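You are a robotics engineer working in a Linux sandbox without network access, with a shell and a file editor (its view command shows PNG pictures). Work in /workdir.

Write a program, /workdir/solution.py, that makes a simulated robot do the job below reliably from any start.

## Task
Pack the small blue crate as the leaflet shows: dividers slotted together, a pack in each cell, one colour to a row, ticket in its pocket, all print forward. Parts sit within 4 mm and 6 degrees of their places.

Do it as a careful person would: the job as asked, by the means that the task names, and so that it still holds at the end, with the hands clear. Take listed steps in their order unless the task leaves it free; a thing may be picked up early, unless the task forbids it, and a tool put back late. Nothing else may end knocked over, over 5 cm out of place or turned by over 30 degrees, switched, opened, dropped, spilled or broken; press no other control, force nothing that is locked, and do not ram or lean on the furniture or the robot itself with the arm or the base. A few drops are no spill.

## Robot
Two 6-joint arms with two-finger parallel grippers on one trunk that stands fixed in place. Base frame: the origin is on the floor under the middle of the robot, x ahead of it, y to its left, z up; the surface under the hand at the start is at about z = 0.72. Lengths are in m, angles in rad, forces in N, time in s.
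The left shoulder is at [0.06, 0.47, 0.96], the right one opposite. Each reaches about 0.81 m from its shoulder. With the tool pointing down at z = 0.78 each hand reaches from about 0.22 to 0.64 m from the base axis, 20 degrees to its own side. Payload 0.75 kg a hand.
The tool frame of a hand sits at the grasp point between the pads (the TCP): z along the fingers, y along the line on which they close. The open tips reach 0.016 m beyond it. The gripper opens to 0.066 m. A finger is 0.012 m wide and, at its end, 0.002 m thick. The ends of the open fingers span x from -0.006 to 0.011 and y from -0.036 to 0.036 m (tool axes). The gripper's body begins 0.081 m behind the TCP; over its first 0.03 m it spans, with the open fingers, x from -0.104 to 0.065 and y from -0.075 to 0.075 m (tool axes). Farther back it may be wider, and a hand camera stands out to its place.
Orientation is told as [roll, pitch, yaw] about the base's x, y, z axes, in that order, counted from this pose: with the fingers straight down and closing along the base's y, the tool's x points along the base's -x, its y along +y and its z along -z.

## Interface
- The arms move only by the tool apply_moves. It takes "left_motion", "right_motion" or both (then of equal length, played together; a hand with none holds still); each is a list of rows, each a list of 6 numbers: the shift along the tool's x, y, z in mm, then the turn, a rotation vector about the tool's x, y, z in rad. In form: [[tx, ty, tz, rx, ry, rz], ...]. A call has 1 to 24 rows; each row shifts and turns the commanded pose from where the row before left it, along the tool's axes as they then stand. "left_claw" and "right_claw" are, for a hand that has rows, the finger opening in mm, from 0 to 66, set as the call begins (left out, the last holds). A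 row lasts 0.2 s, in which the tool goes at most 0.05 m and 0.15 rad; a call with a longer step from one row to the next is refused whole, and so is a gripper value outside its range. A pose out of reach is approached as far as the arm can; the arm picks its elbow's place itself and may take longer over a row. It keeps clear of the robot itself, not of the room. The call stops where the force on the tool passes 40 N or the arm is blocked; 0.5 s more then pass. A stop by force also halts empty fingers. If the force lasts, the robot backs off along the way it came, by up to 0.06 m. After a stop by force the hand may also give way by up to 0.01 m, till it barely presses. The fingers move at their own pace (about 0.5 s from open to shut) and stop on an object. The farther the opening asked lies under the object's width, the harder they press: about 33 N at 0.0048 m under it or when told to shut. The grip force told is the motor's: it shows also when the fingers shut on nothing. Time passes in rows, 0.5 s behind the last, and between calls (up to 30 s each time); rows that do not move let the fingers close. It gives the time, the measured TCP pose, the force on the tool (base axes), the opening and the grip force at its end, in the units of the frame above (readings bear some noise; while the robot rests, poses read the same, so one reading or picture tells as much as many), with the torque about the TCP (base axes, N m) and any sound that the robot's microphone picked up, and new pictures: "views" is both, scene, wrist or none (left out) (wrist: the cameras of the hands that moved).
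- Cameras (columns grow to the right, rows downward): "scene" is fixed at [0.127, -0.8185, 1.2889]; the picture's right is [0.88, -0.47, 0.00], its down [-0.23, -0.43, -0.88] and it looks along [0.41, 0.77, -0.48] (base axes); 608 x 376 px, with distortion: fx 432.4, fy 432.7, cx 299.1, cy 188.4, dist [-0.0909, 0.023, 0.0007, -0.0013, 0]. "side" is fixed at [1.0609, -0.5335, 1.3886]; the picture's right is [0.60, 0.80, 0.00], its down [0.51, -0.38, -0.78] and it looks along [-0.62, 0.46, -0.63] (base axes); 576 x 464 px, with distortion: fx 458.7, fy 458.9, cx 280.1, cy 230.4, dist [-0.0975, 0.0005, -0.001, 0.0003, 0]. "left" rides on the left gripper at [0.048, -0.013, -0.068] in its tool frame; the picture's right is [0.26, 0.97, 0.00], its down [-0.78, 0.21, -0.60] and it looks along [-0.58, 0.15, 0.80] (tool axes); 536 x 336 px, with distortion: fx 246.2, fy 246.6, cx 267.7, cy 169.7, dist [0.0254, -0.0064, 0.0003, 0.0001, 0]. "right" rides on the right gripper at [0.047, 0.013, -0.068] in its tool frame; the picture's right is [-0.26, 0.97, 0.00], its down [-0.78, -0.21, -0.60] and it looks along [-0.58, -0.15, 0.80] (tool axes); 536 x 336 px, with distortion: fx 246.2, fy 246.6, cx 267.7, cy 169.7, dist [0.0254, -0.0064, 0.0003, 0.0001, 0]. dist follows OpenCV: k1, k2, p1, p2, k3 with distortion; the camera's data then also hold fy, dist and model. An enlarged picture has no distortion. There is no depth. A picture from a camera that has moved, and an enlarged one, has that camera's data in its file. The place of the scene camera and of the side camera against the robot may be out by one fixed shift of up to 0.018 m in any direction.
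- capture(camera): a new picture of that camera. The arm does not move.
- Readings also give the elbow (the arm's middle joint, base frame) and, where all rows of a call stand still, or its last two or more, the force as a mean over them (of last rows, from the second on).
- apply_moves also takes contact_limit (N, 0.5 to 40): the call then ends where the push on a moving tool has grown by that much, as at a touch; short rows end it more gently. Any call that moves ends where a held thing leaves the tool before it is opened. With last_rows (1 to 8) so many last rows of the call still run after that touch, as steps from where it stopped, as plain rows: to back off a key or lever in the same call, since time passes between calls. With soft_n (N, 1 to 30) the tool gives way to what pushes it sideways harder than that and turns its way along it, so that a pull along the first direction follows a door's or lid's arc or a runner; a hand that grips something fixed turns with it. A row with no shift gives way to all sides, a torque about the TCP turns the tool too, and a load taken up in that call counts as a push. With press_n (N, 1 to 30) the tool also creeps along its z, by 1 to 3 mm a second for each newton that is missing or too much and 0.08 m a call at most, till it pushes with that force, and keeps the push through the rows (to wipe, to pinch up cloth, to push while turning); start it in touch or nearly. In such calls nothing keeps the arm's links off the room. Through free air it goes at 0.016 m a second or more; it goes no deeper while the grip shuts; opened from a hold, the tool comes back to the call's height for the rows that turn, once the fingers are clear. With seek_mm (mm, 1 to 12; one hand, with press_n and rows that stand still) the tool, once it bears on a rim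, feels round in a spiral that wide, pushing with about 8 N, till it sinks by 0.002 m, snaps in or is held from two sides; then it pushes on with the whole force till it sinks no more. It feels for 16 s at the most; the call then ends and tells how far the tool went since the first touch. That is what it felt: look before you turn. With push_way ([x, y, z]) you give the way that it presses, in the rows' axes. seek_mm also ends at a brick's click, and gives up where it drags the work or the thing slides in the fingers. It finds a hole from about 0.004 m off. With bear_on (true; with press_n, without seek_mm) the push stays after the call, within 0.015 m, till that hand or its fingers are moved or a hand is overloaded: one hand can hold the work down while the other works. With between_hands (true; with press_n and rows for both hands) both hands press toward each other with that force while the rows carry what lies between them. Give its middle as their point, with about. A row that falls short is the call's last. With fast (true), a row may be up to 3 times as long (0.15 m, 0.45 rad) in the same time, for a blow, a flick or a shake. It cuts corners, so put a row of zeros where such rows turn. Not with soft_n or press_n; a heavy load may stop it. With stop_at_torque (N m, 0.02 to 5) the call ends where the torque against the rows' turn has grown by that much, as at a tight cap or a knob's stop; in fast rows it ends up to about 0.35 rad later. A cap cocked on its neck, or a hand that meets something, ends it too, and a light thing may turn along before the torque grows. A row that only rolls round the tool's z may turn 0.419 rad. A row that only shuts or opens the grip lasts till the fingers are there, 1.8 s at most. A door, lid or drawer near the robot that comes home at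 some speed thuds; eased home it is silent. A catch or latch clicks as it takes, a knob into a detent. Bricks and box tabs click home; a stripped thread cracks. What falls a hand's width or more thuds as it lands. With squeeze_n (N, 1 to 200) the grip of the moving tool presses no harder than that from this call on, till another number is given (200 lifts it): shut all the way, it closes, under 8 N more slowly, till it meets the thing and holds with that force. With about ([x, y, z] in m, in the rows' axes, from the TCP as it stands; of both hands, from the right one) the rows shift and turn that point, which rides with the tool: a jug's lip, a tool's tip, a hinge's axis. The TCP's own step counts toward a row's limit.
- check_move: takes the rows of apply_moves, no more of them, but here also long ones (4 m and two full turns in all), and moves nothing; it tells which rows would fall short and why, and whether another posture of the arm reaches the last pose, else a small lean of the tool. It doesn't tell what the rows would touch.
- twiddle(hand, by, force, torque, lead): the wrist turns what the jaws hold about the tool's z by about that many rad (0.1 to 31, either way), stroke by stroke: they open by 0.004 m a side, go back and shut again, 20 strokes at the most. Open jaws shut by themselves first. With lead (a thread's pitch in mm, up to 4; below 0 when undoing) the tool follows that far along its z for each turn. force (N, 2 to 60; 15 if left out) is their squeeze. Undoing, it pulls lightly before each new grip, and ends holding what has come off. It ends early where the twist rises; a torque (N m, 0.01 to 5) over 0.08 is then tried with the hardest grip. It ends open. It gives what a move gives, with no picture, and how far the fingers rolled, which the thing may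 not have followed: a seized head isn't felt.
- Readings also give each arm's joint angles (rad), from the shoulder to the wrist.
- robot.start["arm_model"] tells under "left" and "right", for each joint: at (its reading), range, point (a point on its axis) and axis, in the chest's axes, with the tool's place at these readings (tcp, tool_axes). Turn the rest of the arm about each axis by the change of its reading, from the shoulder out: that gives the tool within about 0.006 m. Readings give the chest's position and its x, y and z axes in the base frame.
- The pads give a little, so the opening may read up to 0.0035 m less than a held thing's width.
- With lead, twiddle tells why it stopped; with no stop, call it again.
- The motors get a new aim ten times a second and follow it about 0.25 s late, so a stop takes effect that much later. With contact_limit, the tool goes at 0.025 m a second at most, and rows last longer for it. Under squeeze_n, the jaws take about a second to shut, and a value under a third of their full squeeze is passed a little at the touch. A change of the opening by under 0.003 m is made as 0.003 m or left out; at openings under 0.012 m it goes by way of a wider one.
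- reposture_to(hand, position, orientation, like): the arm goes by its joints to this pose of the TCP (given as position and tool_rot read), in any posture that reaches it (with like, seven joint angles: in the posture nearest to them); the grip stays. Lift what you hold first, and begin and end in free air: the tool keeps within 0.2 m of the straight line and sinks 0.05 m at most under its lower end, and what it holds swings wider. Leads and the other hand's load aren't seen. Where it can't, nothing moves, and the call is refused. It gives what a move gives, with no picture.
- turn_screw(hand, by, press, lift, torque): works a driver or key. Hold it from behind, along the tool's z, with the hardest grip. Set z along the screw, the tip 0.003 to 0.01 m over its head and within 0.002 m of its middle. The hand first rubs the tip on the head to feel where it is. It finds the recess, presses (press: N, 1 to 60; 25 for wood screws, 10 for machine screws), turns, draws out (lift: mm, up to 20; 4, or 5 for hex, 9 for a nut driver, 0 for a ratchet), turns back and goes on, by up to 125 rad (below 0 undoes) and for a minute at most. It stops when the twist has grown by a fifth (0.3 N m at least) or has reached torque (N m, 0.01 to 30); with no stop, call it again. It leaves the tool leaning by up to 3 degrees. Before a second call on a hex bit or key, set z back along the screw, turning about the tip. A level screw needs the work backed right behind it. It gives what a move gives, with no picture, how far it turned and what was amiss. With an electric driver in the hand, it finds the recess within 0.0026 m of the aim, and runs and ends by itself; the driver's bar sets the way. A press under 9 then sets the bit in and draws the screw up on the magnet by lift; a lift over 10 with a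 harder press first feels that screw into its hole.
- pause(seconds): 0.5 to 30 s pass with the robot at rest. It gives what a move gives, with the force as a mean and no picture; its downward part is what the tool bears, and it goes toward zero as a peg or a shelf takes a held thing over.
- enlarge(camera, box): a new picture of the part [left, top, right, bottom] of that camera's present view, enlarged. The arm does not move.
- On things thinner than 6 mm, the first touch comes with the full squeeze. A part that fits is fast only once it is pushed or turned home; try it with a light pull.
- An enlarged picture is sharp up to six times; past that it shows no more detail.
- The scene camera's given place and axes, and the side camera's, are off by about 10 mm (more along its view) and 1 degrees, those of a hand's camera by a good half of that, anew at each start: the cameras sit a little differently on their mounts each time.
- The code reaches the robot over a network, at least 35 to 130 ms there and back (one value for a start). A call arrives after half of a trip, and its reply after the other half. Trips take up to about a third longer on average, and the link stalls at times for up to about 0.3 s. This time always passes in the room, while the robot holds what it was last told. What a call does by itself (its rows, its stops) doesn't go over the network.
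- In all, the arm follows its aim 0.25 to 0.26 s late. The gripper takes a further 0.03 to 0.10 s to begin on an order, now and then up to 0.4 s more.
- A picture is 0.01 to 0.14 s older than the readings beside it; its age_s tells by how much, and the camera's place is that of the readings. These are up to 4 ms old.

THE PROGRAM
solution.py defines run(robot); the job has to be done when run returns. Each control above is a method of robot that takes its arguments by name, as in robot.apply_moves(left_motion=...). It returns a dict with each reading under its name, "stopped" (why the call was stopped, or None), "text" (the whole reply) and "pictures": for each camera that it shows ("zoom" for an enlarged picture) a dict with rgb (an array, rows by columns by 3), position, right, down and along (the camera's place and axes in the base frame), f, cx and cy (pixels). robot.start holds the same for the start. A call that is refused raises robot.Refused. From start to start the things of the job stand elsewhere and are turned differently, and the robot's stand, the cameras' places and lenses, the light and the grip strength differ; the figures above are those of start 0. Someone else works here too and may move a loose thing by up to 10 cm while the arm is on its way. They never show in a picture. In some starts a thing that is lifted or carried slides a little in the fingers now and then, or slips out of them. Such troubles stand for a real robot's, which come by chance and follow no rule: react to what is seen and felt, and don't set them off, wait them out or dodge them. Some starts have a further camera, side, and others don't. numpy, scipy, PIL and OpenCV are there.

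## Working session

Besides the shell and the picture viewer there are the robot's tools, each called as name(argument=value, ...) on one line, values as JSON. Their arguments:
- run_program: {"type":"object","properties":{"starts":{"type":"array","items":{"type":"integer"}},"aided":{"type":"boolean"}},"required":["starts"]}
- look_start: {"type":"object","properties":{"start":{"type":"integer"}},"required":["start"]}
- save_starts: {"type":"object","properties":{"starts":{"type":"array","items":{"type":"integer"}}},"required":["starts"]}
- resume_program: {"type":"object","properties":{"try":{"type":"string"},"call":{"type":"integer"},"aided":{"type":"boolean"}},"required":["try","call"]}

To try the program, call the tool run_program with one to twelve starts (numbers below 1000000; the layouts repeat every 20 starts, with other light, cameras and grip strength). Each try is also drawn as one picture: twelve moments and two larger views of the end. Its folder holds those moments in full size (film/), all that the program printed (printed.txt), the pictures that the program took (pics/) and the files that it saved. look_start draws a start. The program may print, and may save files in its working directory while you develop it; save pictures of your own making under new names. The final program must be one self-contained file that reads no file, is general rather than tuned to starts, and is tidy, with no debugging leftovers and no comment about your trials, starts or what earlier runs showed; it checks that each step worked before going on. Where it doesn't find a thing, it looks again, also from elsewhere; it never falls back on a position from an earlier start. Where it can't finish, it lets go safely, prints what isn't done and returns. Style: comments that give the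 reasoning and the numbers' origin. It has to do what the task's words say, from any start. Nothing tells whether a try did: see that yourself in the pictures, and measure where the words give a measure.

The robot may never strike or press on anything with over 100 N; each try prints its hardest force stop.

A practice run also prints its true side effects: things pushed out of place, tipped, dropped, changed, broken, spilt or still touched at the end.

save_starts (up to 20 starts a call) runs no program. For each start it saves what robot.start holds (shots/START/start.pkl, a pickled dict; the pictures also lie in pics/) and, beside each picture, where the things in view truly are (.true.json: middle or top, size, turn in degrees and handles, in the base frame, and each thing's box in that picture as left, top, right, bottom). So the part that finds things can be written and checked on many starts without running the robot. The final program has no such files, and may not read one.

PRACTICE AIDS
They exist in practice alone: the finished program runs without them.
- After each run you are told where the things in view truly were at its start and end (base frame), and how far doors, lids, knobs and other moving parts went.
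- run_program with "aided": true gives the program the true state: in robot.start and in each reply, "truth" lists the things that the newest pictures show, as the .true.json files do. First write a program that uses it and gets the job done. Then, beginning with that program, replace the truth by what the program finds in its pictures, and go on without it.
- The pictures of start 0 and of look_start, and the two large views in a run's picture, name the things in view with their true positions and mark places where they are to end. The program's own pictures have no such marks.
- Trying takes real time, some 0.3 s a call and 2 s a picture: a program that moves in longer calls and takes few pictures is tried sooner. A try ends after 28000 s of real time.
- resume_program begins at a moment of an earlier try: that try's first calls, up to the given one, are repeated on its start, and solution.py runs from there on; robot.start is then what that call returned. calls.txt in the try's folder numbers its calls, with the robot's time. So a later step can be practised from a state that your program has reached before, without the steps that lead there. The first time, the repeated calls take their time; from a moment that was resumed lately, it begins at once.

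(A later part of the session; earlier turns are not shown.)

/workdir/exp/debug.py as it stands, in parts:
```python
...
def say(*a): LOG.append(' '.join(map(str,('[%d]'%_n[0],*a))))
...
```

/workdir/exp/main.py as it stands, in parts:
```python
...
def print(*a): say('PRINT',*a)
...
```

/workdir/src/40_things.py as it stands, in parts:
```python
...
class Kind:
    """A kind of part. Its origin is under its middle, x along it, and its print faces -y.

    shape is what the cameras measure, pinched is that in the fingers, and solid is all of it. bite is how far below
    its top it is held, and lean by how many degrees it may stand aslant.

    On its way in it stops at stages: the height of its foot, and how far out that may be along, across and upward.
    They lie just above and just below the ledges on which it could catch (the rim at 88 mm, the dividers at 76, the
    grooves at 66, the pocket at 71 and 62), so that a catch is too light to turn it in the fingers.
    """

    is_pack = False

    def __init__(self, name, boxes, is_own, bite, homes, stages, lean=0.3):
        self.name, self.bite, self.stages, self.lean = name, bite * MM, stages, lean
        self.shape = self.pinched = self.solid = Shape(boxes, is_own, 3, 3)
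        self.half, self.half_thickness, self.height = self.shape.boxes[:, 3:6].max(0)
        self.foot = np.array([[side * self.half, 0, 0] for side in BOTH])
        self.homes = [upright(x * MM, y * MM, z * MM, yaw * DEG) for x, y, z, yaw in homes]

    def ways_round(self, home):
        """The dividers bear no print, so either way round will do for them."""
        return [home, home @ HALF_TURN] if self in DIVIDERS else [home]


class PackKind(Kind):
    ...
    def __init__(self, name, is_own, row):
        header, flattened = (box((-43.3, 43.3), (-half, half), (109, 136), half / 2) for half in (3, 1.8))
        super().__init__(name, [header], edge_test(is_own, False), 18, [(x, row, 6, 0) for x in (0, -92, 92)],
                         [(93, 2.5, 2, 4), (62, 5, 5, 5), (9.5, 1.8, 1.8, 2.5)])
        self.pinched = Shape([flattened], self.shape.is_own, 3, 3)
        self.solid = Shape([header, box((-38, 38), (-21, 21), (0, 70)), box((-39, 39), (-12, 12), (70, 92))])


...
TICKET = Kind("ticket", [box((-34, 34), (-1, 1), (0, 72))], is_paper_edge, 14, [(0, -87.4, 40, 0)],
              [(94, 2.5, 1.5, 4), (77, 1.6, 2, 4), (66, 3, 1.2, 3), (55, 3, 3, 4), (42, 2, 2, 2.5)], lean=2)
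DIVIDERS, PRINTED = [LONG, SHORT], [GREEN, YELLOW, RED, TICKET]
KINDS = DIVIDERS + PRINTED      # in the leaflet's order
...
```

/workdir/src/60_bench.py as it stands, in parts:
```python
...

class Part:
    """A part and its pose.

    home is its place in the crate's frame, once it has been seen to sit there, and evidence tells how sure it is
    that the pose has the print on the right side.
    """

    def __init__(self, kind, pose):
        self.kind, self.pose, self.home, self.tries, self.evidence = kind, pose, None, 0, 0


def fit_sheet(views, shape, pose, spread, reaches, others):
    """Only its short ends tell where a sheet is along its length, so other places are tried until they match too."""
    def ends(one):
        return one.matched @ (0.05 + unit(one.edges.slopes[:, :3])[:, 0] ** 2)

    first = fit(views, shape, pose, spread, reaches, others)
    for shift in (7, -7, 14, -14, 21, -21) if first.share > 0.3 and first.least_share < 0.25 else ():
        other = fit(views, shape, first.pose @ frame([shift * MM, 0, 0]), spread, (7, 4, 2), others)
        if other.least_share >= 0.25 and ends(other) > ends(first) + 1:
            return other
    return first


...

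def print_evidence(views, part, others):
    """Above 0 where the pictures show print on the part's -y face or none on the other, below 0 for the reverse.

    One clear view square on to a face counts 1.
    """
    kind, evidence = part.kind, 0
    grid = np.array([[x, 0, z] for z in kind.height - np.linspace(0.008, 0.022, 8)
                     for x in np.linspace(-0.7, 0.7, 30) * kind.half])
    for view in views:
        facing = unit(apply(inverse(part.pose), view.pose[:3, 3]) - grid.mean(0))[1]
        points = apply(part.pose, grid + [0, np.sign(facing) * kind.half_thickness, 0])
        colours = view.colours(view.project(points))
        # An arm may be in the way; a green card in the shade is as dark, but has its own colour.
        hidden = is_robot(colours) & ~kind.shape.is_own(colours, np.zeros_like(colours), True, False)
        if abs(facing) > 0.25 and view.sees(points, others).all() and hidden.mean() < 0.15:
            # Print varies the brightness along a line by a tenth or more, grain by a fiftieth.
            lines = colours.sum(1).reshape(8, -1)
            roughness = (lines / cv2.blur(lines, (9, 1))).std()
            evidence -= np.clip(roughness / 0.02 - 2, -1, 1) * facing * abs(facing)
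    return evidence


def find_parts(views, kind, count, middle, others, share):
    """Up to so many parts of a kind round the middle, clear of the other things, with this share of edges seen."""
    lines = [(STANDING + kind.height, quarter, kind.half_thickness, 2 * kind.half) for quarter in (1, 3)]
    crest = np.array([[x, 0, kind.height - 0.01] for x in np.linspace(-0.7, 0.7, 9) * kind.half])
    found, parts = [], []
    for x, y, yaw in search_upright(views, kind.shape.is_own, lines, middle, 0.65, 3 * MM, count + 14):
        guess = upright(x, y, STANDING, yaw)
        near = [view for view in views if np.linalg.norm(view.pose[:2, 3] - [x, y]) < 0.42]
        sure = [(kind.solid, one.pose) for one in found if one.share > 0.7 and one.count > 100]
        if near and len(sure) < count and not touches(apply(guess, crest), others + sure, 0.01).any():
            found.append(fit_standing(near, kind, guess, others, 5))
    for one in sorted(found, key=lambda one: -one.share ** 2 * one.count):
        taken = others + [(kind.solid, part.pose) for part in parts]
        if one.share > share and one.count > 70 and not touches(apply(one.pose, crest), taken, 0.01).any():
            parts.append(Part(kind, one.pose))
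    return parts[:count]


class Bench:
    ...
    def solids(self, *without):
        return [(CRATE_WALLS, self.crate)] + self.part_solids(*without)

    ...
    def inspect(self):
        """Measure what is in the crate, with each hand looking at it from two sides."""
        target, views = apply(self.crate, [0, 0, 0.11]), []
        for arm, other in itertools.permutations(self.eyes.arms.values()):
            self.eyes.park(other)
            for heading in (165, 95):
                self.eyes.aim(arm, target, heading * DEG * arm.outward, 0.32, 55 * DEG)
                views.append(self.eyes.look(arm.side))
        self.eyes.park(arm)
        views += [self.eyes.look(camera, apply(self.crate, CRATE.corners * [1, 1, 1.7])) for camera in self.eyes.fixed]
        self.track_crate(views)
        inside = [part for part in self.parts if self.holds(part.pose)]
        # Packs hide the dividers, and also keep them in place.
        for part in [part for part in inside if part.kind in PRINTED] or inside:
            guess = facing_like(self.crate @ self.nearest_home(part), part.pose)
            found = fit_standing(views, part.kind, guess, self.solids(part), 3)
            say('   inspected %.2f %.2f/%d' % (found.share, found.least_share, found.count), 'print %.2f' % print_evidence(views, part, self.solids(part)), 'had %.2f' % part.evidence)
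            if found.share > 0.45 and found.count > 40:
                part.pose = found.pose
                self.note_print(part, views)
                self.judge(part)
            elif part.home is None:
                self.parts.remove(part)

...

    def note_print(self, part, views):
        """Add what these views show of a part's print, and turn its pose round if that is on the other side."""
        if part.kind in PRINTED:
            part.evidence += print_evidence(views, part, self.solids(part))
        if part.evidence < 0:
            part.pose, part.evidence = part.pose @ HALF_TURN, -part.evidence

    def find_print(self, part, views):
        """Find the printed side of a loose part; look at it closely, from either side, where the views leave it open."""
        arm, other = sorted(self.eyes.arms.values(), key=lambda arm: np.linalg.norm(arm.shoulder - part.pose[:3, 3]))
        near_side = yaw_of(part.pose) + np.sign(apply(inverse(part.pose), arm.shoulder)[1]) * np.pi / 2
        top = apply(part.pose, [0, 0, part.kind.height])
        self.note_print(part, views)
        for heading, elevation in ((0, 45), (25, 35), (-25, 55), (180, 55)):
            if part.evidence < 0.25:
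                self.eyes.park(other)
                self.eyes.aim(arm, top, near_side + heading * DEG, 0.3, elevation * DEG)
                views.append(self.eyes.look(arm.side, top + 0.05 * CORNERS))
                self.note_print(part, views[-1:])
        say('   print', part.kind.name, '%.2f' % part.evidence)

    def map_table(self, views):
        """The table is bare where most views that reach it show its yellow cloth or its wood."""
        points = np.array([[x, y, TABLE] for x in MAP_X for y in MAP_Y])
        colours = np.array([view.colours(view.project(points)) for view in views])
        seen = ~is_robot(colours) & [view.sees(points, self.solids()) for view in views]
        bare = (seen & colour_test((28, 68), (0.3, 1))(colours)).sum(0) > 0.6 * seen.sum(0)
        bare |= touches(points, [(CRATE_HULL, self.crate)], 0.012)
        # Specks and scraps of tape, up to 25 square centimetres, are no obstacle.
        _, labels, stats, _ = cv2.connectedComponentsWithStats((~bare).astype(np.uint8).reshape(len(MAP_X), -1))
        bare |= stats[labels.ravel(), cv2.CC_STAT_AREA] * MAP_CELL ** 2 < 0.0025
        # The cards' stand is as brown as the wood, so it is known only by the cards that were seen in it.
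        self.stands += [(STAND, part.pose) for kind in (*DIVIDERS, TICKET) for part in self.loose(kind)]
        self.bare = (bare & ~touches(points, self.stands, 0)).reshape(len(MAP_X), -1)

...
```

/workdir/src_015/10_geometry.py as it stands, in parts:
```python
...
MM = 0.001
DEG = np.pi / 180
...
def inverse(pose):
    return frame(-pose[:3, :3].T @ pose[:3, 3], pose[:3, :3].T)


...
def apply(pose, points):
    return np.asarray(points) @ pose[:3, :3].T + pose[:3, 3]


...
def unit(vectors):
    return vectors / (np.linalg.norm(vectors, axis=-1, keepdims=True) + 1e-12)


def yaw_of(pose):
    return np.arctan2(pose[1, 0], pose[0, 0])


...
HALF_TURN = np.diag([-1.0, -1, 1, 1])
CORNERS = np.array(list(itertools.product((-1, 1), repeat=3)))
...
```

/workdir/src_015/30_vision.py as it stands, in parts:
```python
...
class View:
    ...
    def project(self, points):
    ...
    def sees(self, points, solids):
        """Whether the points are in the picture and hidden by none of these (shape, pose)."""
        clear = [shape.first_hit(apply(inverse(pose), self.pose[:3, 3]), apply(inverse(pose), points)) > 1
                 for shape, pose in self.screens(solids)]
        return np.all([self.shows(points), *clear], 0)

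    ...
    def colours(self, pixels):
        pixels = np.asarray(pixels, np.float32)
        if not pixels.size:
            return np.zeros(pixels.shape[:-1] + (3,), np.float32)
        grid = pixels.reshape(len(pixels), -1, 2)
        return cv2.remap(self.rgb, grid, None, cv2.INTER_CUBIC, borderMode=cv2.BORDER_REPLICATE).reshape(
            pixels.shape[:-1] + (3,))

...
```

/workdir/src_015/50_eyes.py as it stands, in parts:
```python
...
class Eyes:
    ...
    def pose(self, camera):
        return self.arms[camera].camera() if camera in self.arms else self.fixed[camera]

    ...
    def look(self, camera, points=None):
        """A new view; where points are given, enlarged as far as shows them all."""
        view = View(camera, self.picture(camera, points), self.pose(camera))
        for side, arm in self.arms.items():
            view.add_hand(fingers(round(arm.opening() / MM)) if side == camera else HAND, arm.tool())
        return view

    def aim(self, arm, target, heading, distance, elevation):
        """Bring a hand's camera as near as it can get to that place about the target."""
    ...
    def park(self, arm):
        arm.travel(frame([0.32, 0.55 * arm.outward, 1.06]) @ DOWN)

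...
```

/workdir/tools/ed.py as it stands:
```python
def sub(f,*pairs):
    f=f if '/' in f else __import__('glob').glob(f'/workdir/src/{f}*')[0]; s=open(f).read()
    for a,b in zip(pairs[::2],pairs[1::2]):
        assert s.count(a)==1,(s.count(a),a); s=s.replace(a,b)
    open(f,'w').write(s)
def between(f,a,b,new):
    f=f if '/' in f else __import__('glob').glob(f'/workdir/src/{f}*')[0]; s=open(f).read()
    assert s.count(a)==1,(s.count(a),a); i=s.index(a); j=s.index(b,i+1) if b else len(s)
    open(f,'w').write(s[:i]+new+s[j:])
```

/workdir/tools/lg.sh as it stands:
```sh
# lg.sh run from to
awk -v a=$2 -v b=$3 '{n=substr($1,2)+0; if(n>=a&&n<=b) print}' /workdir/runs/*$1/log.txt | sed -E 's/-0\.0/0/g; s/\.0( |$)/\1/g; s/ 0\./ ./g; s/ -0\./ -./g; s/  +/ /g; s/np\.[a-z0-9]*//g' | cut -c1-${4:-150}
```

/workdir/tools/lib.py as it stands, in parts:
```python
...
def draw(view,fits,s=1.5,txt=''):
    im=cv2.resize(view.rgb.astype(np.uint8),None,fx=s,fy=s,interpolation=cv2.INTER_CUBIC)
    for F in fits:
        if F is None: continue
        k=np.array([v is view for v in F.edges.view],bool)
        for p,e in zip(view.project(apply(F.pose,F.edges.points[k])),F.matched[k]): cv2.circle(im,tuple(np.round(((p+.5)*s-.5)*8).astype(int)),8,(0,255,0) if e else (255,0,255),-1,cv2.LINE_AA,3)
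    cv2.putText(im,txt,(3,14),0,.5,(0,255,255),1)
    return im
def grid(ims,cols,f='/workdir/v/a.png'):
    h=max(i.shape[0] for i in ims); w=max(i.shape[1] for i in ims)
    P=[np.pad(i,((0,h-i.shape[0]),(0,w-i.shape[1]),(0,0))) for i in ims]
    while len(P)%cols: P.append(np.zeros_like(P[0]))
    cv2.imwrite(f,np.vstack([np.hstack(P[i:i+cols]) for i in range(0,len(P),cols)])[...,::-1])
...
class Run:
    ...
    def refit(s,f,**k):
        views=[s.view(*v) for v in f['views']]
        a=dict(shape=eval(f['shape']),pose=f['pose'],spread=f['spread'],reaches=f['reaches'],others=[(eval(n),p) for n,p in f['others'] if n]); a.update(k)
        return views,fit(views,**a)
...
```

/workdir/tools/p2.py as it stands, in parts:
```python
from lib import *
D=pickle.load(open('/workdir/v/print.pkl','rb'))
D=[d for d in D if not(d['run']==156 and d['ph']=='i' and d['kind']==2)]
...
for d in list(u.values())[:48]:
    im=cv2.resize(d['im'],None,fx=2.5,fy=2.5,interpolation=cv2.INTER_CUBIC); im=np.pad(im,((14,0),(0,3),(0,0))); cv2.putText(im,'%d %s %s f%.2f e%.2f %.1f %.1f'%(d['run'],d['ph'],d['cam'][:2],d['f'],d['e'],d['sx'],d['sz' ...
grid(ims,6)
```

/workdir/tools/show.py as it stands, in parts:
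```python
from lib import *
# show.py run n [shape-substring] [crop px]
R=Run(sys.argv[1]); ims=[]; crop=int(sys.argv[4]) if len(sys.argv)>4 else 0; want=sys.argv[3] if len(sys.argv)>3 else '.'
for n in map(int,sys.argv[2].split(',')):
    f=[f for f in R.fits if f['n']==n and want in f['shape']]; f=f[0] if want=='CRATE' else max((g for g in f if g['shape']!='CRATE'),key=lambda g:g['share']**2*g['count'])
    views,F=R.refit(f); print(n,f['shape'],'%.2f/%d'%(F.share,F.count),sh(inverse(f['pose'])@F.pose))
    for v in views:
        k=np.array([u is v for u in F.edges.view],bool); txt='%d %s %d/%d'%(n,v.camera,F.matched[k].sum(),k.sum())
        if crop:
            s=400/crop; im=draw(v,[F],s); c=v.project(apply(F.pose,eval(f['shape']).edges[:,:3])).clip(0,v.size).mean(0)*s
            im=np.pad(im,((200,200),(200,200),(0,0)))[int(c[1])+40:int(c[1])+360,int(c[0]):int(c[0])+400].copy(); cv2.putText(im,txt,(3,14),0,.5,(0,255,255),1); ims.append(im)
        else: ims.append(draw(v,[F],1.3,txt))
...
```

View /workdir/v/a.png

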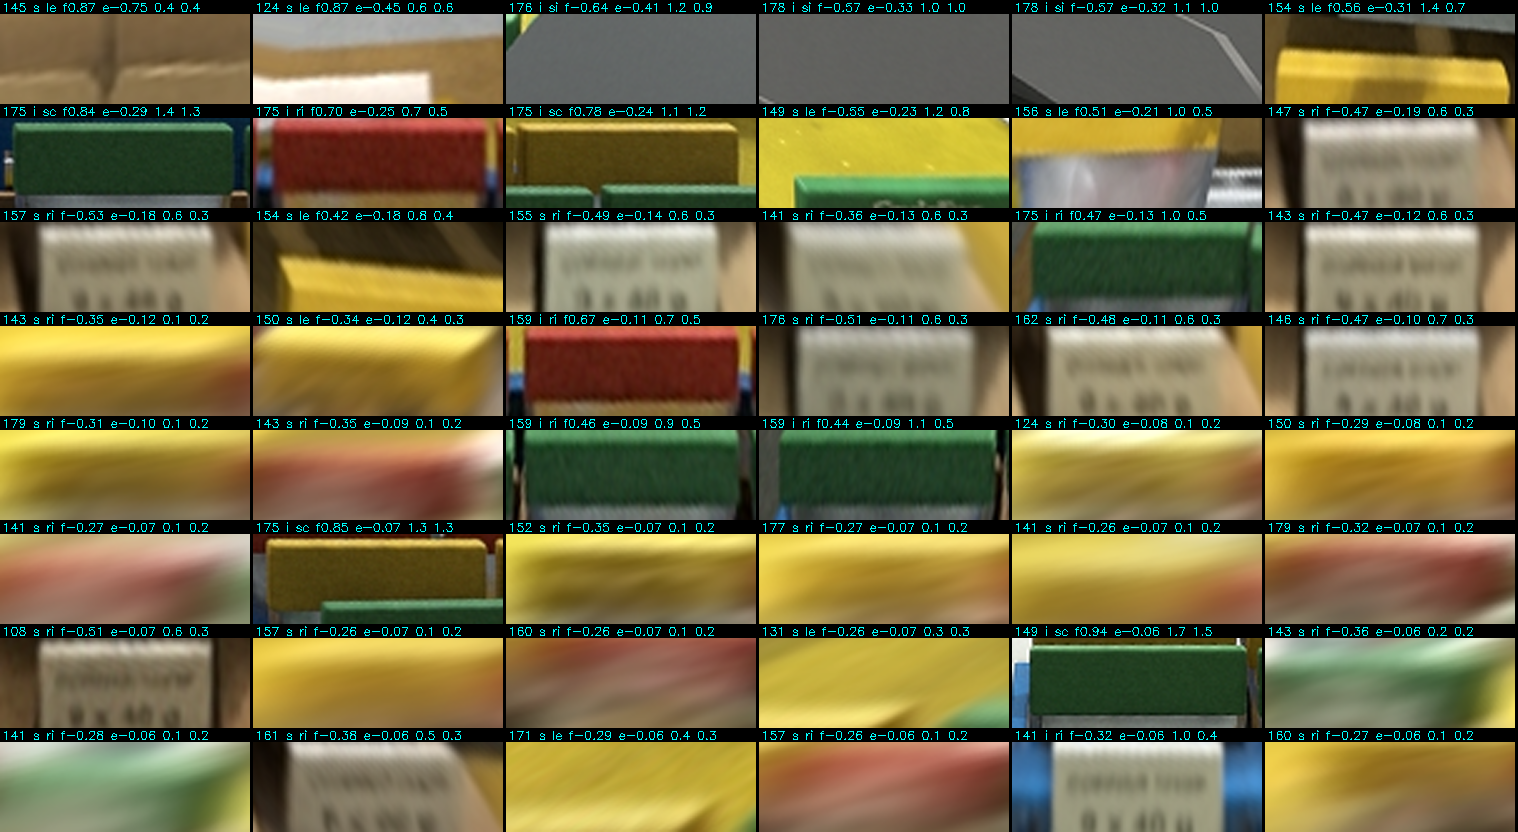

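```bash
cd /workdir/tools; cat > p3.py <<'EOF'
from lib import *
D=pickle.load(open('/workdir/v/print.pkl','rb'))
D=[d for d in D if not(d['run']==156 and d['ph']=='i' and d['kind']==2) and d['sx']>.45]
rng=np.random.default_rng(0); ims=[]
for k in range(2,6):
    F=[d for d in D if d['kind']==k and d['f']<0]
    for d in [dict(F[0],im=np.median([d['im'] for d in F if d['sz']>.8],0).astype(np.uint8))]+list(rng.choice(F,11)):
        im=cv2.resize(d['im'],None,fx=2.5,fy=2.5,interpolation=cv2.INTER_CUBIC); im=np.pad(im,((14,0),(0,3),(0,0))); cv2.putText(im,'%d %s %s f%.2f e%.2f %.1f %.1f'%(d['run'],d['ph'],d['cam'][:2],d['f'],d['e'],d['sx'],d['sz']),(2,11),0,.4,(0,255,255),1); ims.append(im)
grid(ims,6)
EOF
python p3.py
```

```text
(no output)
```

View /workdir/v/a.png

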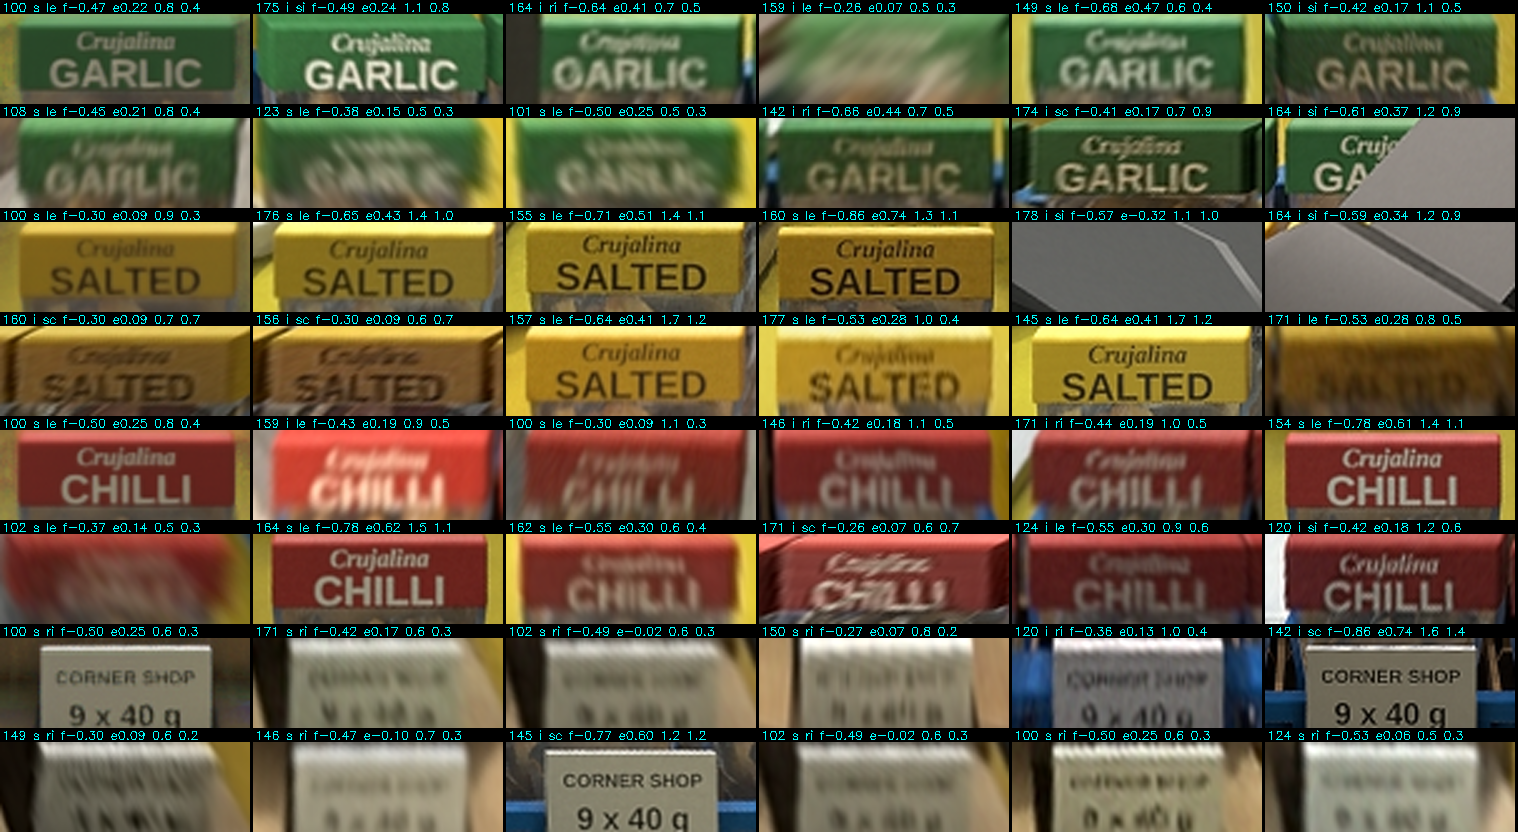

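```bash
cd /workdir/tools; cat > p4.py <<'EOF'
from lib import *
D=pickle.load(open('/workdir/v/print.pkl','rb'))
D=[d for d in D if not(d['run']==156 and d['ph']=='i' and d['kind']==2) and d['sx']>.45 and d['sz']>.28]
ims=[]
for k in range(2,6):
    kind=KINDS[k]
    for d in D:
        if d['kind']!=k: continue
        a=24 if k==5 else 16; c=d['im'][4+a:4+a+8,26:75:2].astype(np.float32); line=c.sum(2).mean(0)[None]
        d['r']=(line/cv2.blur(line,(9,1))).std(); c=d['im'][4+4:4+a+8,26:75:2].astype(np.float32); d['own']=kind.shape.is_own(c,0*c,True,False).mean()
    for s in(-1,1):
        E=[d for d in D if d['kind']==k and d['f']*s>0]; G=[d for d in E if d['own']>.5]
        print(kind.name,'front' if s<0 else 'back ',len(E),len(G),'rough',np.percentile([d['r'] for d in G],[0,1,5,50,95,99,100])*100,'own',np.percentile([d['own'] for d in E],[1,5,10,25,50]))
        for d in sorted(G,key=lambda d:-s*d['r'])[:6]:
            im=cv2.resize(d['im'],None,fx=2.5,fy=2.5,interpolation=cv2.INTER_CUBIC); im=np.pad(im,((14,0),(0,3),(0,0))); cv2.putText(im,'%d %s %s f%.2f r%.3f o%.2f %.1f %.1f'%(d['run'],d['ph'],d['cam'][:2],d['f'],d['r'],d['own'],d['sx'],d['sz']),(2,11),0,.38,(0,255,255),1); ims.append(im)
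grid(ims,6)
EOF
python p4.py
```

```text
green pack front 692 452 rough [ 3.58  7.01 10.52 23.31 46.31 51.52 53.36] own [0.   0.23 0.29 0.42 0.62]
green pack back  225 225 rough [0.33 0.51 0.61 1.2  2.85 3.53 4.4 ] own [1. 1. 1. 1. 1.]
yellow pack front 559 416 rough [ 5.79  7.4  11.24 21.19 33.47 36.56 40.52] own [0.   0.01 0.07 0.47 1.  ]
yellow pack back  160 157 rough [0.36 0.37 0.55 1.07 2.67 3.86 4.17] own [0.26 0.96 1.   1.   1.  ]
red pack front 430 416 rough [ 1.24  7.07 16.2  30.55 46.79 52.01 55.39] own [0.   0.64 0.69 0.76 0.86]
red pack back  124 124 rough [0.52 0.58 0.68 1.29 2.39 3.55 4.53] own [0.99 1.   1.   1.   1.  ]
ticket front 82 80 rough [ 8.88  9.76 11.76 18.18 34.23 40.78 42.91] own [0.1  0.65 0.76 0.84 0.94]
ticket back  25 19 rough [ 0.43  0.46  0.61  1.03 11.26 11.32 11.33] own [0.   0.03 0.15 0.55 0.98]
```

View /workdir/v/a.png

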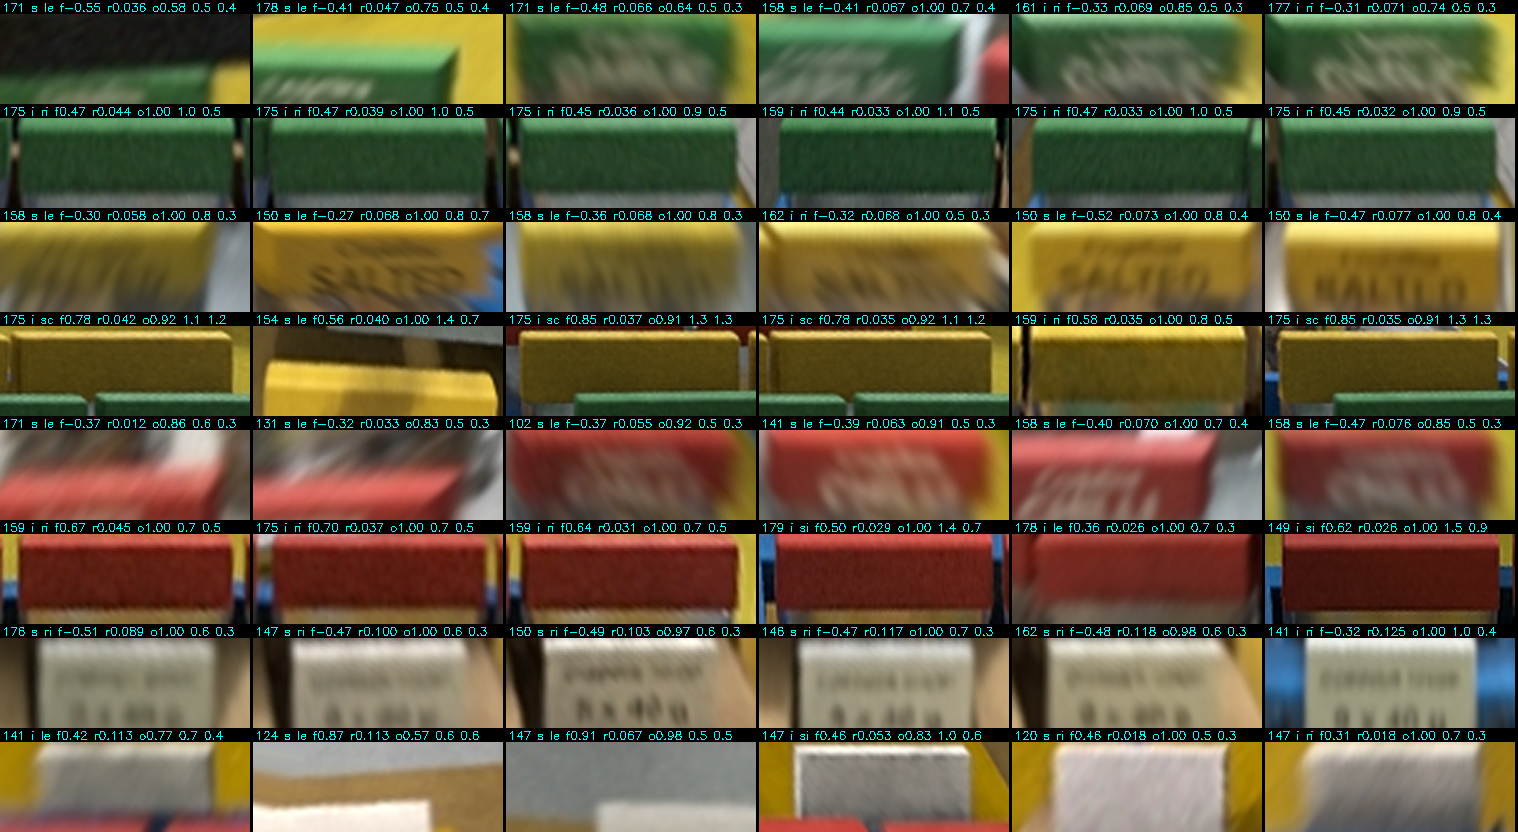

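```bash
cd /workdir/tools; cat > e.py <<'EOF'
from ed import *
between('60','class Part:','def fit_sheet','''class Part:
    """A part and its pose; home is its place in the crate's frame, once it has been seen to sit there."""

    def __init__(self, kind, pose):
        self.kind, self.pose, self.home, self.tries = kind, pose, None, 0


''')
between('60','def print_evidence','def find_parts','''def print_evidence(views, part, others):
    """Above 0 where the pictures show print on the part's -y face or none on the other, below 0 for the reverse.

    One clear view square on to a face counts 1.
    """
    kind, evidence = part.kind, 0
    grid = np.array([[x * MM, 0, kind.lettering + z * MM] for z in np.arange(-3.5, 4) for x in range(-24, 25, 2)])
    for view in views:
        sight = apply(inverse(part.pose), view.pose[:3, 3]) - grid.mean(0)
        facing = unit(sight)[1]
        points = apply(part.pose, grid + [0, np.sign(facing) * kind.half_thickness, 0])
        pixels = view.project(points).reshape(8, -1, 2)
        # From farther off, an arm may be in the way; and a letter needs about four pixels.
        legible = np.linalg.norm(sight) < 0.55 and np.linalg.norm(pixels[0, -1] - pixels[0, 0]) > 22
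        if legible and abs(facing) > 0.3 and view.sees(points, others).all():
            # The letters' strokes vary the brightness along the line by a tenth or more, grain by about a fortieth.
            line = view.colours(pixels).sum((0, 2))[None] + 1
            roughness = (line / cv2.blur(line, (9, 1))).std()
            evidence -= np.interp(roughness, [0.025, 0.05, 0.1], [-1, 0, 1]) * facing * abs(facing)
    return evidence


''')
between('60','    def note_print','    def map_table','''    def find_print(self, part, views):
        """Turn the part's pose so that its print faces -y; look at it closely where the views leave that open."""
        arm, other = sorted(self.eyes.arms.values(), key=lambda arm: np.linalg.norm(arm.shoulder - part.pose[:3, 3]))
        near_side = yaw_of(part.pose) + np.sign(apply(inverse(part.pose), arm.shoulder)[1]) * np.pi / 2
        top = apply(part.pose, [0, 0, part.kind.height])
        for heading, elevation in ((0, 45), (25, 35), (-25, 55), (180, 55)):
            if abs(print_evidence(views, part, self.solids(part))) < 0.25:
                self.eyes.park(other)
                self.eyes.aim(arm, top, near_side + heading * DEG, 0.3, elevation * DEG)
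                views.append(self.eyes.look(arm.side, top + 0.05 * CORNERS))
        say('   print', part.kind.name, '%.2f' % print_evidence(views, part, self.solids(part)))
        if print_evidence(views, part, self.solids(part)) < 0:
            part.pose = part.pose @ HALF_TURN

''')
sub('60',", 'print %.2f' % print_evidence(views, part, self.solids(part)), 'had %.2f' % part.evidence)",", 'print %.2f' % (print_evidence(views, part, self.solids(part)) if part.kind in PRINTED else 1))",
'''                self.note_print(part, views)
''','''                if part.kind in PRINTED and print_evidence(views, part, self.solids(part)) < 0:
                    self.find_print(part, [])
''')
sub('40','''    its top it is held, and lean by how many degrees it may stand aslant.
''','''    its top it is held, lettering the height of its largest print, and lean by how many degrees it may stand aslant.
''',
'''homes, stages, lean=0.3):
        self.name, self.bite, self.stages, self.lean = name, bite * MM, stages, lean
''','''homes, stages, lettering=0, lean=0.3):
        self.name, self.bite, self.stages, self.lettering, self.lean = name, bite * MM, stages, lettering * MM, lean
''',
'(9.5, 1.8, 1.8, 2.5)])','(9.5, 1.8, 1.8, 2.5)], lettering=116.5)',
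'''(55, 3, 3, 4), (42, 2, 2, 2.5)], lean=2)''','''(55, 3, 3, 4), (42, 2, 2, 2.5)],
              lettering=44.5, lean=2)''')
EOF
python e.py; sh lg.sh 017_start176 70 260 150; sh lg.sh 017_start176 430 560 150
```

```text
[70] print green pack .68
[73] print green pack .42
[75] print green pack .52
[75] print yellow pack 1.17
[75] print yellow pack .36
[75] print yellow pack .82
[75] print red pack .81
[75] print red pack .79
[75] print red pack .44
[75] print ticket .72
[75] long divider right from 389.1 -220.8 724.9 -.3 0 178.3 to 0 25.5 6 0 0 180 grip -2.1 0 57.8 0 168 0
[81] stands .6 2 0 0 -.2 .1 .65 .06/32
[89] aloft grip -2.6 0 5.6 0 -.3 0 .78 .39/346 .60/229 .70/861 .42/732 .80/1197
[94] stage 0 -1.1 .4 -2.1 -.1 .3 -.3 | grip -3.8 0 5.4 0 -.4 0 .65 .34/490 .72/234 .71/880 .46/673 .77/877 room .41
[99] stage 1 .2 .1 -1 .1 .1 0 | grip -3.6 0 4.9 0 -.1 0 .66 .34/493 .69/238 .70/872 .43/620 .77/801 room .39
[105] stage 2 -.1 .1 -.5 0 0 .2 | grip -3.8 0 4.5 0 -.1 0 .67 .32/495 .72/260 .69/864 .45/656 .77/773 room .38
[110] stage 3 -.2 .2 -.1 -.1 .2 0 | grip -3.5 0 4.7 0 -.3 0 .67 .39/473 .71/260 .69/859 .42/612 .78/782 room .37
[115] stage 4 -.2 -.2 -.9 0 .1 0 | grip -3.6 0 4.7 0 -.4 0 .63 .41/414 .68/233 .69/834 .43/617 .77/789 room .35
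[120] stage 5 .3 -.1 2 .1 0 .1 | grip -3.4 0 5 0 -.3 0 .81 .37/367 .58/129 .70/742 .40/573 .76/846 room .28
[127] stands .4 .4 .1 -.1 0 -.2 .79 .47/491
[128] judged long divider .07 [ .3 .2 .1 -. -. -.1]
[128] long divider right from 389 -261.5 726.9 .1 0 178.4 to 0 -25.5 6 0 0 0 grip 0 0 58 0 180 0
[131] stands -.1 4.9 -.1 0 0 -.2 .67 .18/33
[140] aloft grip .5 0 3.3 0 -.5 0 .75 .35/333 .62/233 .70/911 .42/739 .81/843
[145] stage 0 .6 1 -.9 -.1 -.4 .1 | grip -.6 0 3.5 0 -.3 0 .57 .26/445 .73/299 .71/691 .44/651 .75/652 room .42
[150] stage 1 .3 0 .5 -.1 -.3 -.1 | grip -.7 0 4 0 0 0 .70 .38/532 .77/315 .70/699 .41/587 .74/648 room .42
[155] stage 2 .5 .5 -1.3 .1 0 -.1 | grip -1.3 0 3.7 0 -.1 0 .69 .36/505 .78/310 .71/710 .42/554 .75/652 room .40
[160] stage 3 .3 .2 -1.2 .2 .2 .2 | grip -1.3 0 3.2 0 -.3 0 .82 .54/395 .78/296 .71/699 .42/549 .73/622 room .39
[165] stage 4 .8 -.4 .1 0 -.1 .1 | grip -1.2 0 3.4 0 -.2 0 .66 .35/438 .77/271 .70/722 .46/604 .73/616 room .37
[170] stage 5 -.9 .4 2.8 -.1 0 0 | grip -1.3 0 3.6 0 .1 0 .76 .61/308 .77/179 .67/666 .42/599 .73/597 room .30
[177] stands .5 0 0 .1 -.1 0 .80 .39/492
[178] judged long divider .08 [-0.7 .2 . -. -.1 -.1]
[192] CRATE LOST .47/502 .63/623 .59/710 .69/730 .43/713 .41/585
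[192] CRATE LOST .47/502 .63/623 .59/710 .69/730 .43/713 .41/585
[192] CRATE LOST .47/502 .63/623 .59/710 .69/730 .43/713 .41/585
[192] CRATE LOST .47/502 .63/623 .59/710 .69/730 .43/713 .41/585
[192] CRATE LOST .47/509 .64/624 .59/709 .69/731 .43/710 .41/584
[192] CRATE LOST .47/509 .64/624 .59/709 .69/731 .43/710 .41/584
[192] CRATE LOST .47/509 .64/627 .59/710 .69/726 .44/714 .41/582
[193] CRATE LOST .47/509 .64/627 .59/710 .69/726 .44/714 .41/582
[194] inspected .74 .40/831 print -.61 had .00
[194] judged long divider .06 [ .7 -.1 . -.1 -.2 .2]
[194] inspected .65 .28/637 print 03 had .00
[194] judged long divider .14 [ .8 .4 .3 . -. .1]
[194] short divider right from 387.7 -339.5 724.6 -.3 0 178.2 to -46 0 6 0 0 90 grip -2.1 0 61.8 0 168 0
[200] stands .2 5.7 -.1 0 -.2 -.3 .28 .14/7
[200] PRINT Setback: a short divider is not where it was.
[216] inspected .73 .35/815 print -.62 had .00
[216] judged long divider .06 [ .6 -.2 . -.1 -.2 .2]
[216] inspected .65 .28/657 print 03 had .00
[216] judged long divider .18 [1.8 .4 .3 .1 .1 .2]
[233] print green pack .67
[236] print green pack .42
[238] print green pack .52
[238] print yellow pack 1.16
[238] print yellow pack .81
[238] print yellow pack .36
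[238] print red pack .80
[238] print red pack .80
[238] print red pack .43
[243] print ticket .69
[243] short divider right from 385.8 -348.1 729.8 0 -.1 178.3 to -46 0 6 0 0 90 grip -2.1 0 61.8 0 168 0
[248] stands 0 2.9 -.1 0 0 .1 1.00 1.00/31
[257] aloft grip -.7 0 -.3 0 -.2 0 .64 .24/225 .73/542 .74/755 .45/702 .75/634
[433] CRATE LOST 1.00/7 .72/594 .37/522 .43/443
[433] CRATE LOST 1.00/7 .72/594 .37/522 .43/443
[433] CRATE LOST 1.00/7 .73/597 .39/561 .43/444
[433] CRATE LOST 1.00/7 .73/597 .39/561 .43/444
[433] CRATE LOST 1.00/7 .73/597 .39/561 .43/444
[434] CRATE LOST 1.00/7 .73/597 .39/561 .43/444
[435] stage 0 .8 -.6 -1.8 .2 -.1 -.2 | grip -.4 0 .4 0 0 0 .72 .42/108 1.00/7 .73/597 .39/561 .43/444 room .29
[440] CRATE LOST 1.00/51 .73/607 .40/567 .45/457
[440] CRATE LOST 1.00/51 .73/607 .40/567 .45/457
[440] CRATE LOST .98/50 .73/608 .41/584 .45/456
[440] CRATE LOST .98/50 .73/608 .41/584 .45/456
[440] CRATE LOST .98/50 .73/608 .41/584 .45/456
[441] CRATE LOST .98/50 .73/608 .41/584 .45/456
[442] stage 1 -.4 .6 -2.9 0 .1 -.1 | grip -1.4 0 .8 0 .2 0 .56 .24/84 .98/50 .73/608 .41/584 .45/456 room .30
[447] stage 2 -14.1 -.4 4 .2 -.3 -.3 | grip -11.6 0 10.1 0 .3 0 .76 .37/62 .92/155 .75/623 .41/547 .45/451 room .25
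[452] CRATE LOST .96/27 .73/534 .40/552 .44/433
[452] CRATE LOST .96/27 .73/534 .40/552 .44/433
[452] CRATE LOST .96/27 .73/534 .40/552 .44/433
[452] CRATE LOST .96/27 .73/534 .40/552 .44/433
[452] CRATE LOST .93/28 .74/544 .40/572 .44/436
[453] CRATE LOST .93/28 .74/544 .40/572 .44/436
[454] stage 1 -2.3 1.6 -.9 -.2 .4 1.7 | grip -6.8 0 8.8 0 .2 0 .54 .20/70 .93/28 .74/544 .40/572 .44/436 room .19
[462] stage 2 3.5 3.7 -.3 -.1 .7 .2 | grip -.3 0 3.4 0 -1 0 .70 .32/87 .80/122 .73/536 .45/576 .44/438 room .16
[467] stage 2 -9.6 -1.2 -.5 0 -.2 -.2 | grip -7.6 0 7.3 0 -.9 0 .63 .31/74 .90/157 .74/538 .41/570 .44/443 room .21
[474] stage 2 2.6 1.6 3 .1 -.3 .6 | grip -2.1 0 5.2 0 -.8 0 .72 .43/85 .79/110 .72/524 .49/650 .43/421 room .15
[482] stage 2 -1.2 -.1 -.4 0 .6 .2 | grip -1.8 0 3 0 -1.2 0 .74 .46/91 .87/150 .77/546 .49/645 .43/432 room .15
[488] stands -.5 -1.3 2.2 0 -.5 0 .71 .37/219
[489] judged green pack 1.13 [-3.8 -1.2 2.2 . .1 .5]
[489] green pack right from 429.1 -109.9 728.2 .1 0 -84.5 to 92 51 6 0 0 0 grip 0 0 128 0 180 0
[499] stands -1.7 .2 -1.2 0 -.1 0 .70 .59/231
[505] aloft grip 0 0 -.2 0 -.2 0 .64 .46/81 .66/200 .72/787 .39/531 .77/899
[516] stage 2 1.6 .8 -.2 .4 -1.7 -.7 | grip .6 0 1.4 0 1.2 0 .54 .26/89 .61/183 .72/793 .43/576 .78/899 room .51
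[522] stands -3.9 -1 2 -.4 1.8 1 .70 .36/165
[523] judged green pack .86 [-2.9 -.4 1.8 -. . .5]
[523] green pack right from 429.3 -116.8 727.8 0 .1 -85.4 to 92 51 6 0 0 0 grip 0 0 128 0 180 0
[528] stands -.8 .8 -1.1 0 0 .1 .67 .46/217
[535] aloft grip .9 0 .7 0 1.1 0 .53 .27/72 .65/202 .71/794 .43/582 .80/909
[540] stage 2 5.3 0 -1.7 .2 -.3 -.4 | grip 6.6 0 .8 0 1.5 0 .53 .37/91 .68/221 .71/805 .43/584 .79/914 room .53
[546] stage 2 .3 .6 .9 0 .2 .1 | grip 6.2 0 1.2 0 1.4 0 .76 .60/78 .67/205 .72/814 .43/590 .79/913 room .51
[552] stands -2.9 .9 .9 0 -.4 1 .67 .46/229
[553] judged green pack .80 [-2.7 1.5 .9 -. -.2 1.2]
[553] green pack left from 348.4 330 726 0 -.1 -84.5 to -92 51 6 0 0 0 grip 0 0 128 0 180 0
[560] stands -.3 -.2 .1 -.1 -.1 .1 .83 .77/67
```

```bash
cd /workdir/tools; head -3 ../runs/017_start176/log.txt; for d in ../runs/01[567]_*; do echo -n "$(head -2 $d/log.txt | grep -E 'scene|side' | awk '{printf "%s %.2f ", $2, $3}') | "; done; python show.py 017_start176 447 CRATE
```

```text
[51] scene 0.45096952908587257 814 -22.3 -42.9 13.0 -1.8 3.3 -2.2
[51] side 0.427831715210356 661 2.5 3.6 5.9 0.1 -0.3 -0.2
[70]    print green pack 0.68
scene 0.77 side 0.81  | scene 0.81 side 0.82  | scene 0.71 side 0.69  | scene 0.73 side 0.82  | scene 0.62 side 0.76  | scene 0.82 side 0.72  | scene 0.75 side 0.48  | scene 0.76 side 0.71  | scene 0.85 side 0.69  | scene 0.79 side 0.72  | scene 0.68 side 0.78  | scene 0.73 side 0.94  | scene 0.68 side 0.74  | scene 0.76 side 0.58  | scene 0.79 side 0.75  | scene 0.35 side 0.73  | scene 0.69 side 0.84  | scene 0.74 side 0.79  | scene 0.71 side 0.83  | scene 0.70 side 0.44  | scene 0.70 side 0.58  | scene 0.61 side 0.75  | scene 0.75 side 0.72  | scene 0.79 side 0.73  | scene 0.45 side 0.43  | scene 0.78 side 0.66  | scene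 0.34 side 0.61  | scene 0.72 side 0.75  | 447 CRATE 0.92/155 [ 0.74 -0.72 -0.88 -0.05 -0.09 -0.14]
```

```bash
cd /workdir/tools; cat > y3.py <<'EOF'
from lib import *
ims=[]
for run,cam in (('017_start176','scene'),('017_start176','side'),('017_start178','scene'),('016_start159','scene'),('017_start164','side'),('015_start149','side')):
    R=Run(run); f=[f for f in R.fits if f['shape']=='CRATE' and f['views'][0][1]==cam and f['n']<60][-2:]; f=max(f,key=lambda f:f['share'])
    views,F=R.refit(f); ims.append(draw(views[0],[F],1.0,'%s %s %.2f/%d'%(run[-3:],cam,F.share,F.count))[:400])
grid(ims,3)
EOF
python y3.py
```

```text
(no output)
```

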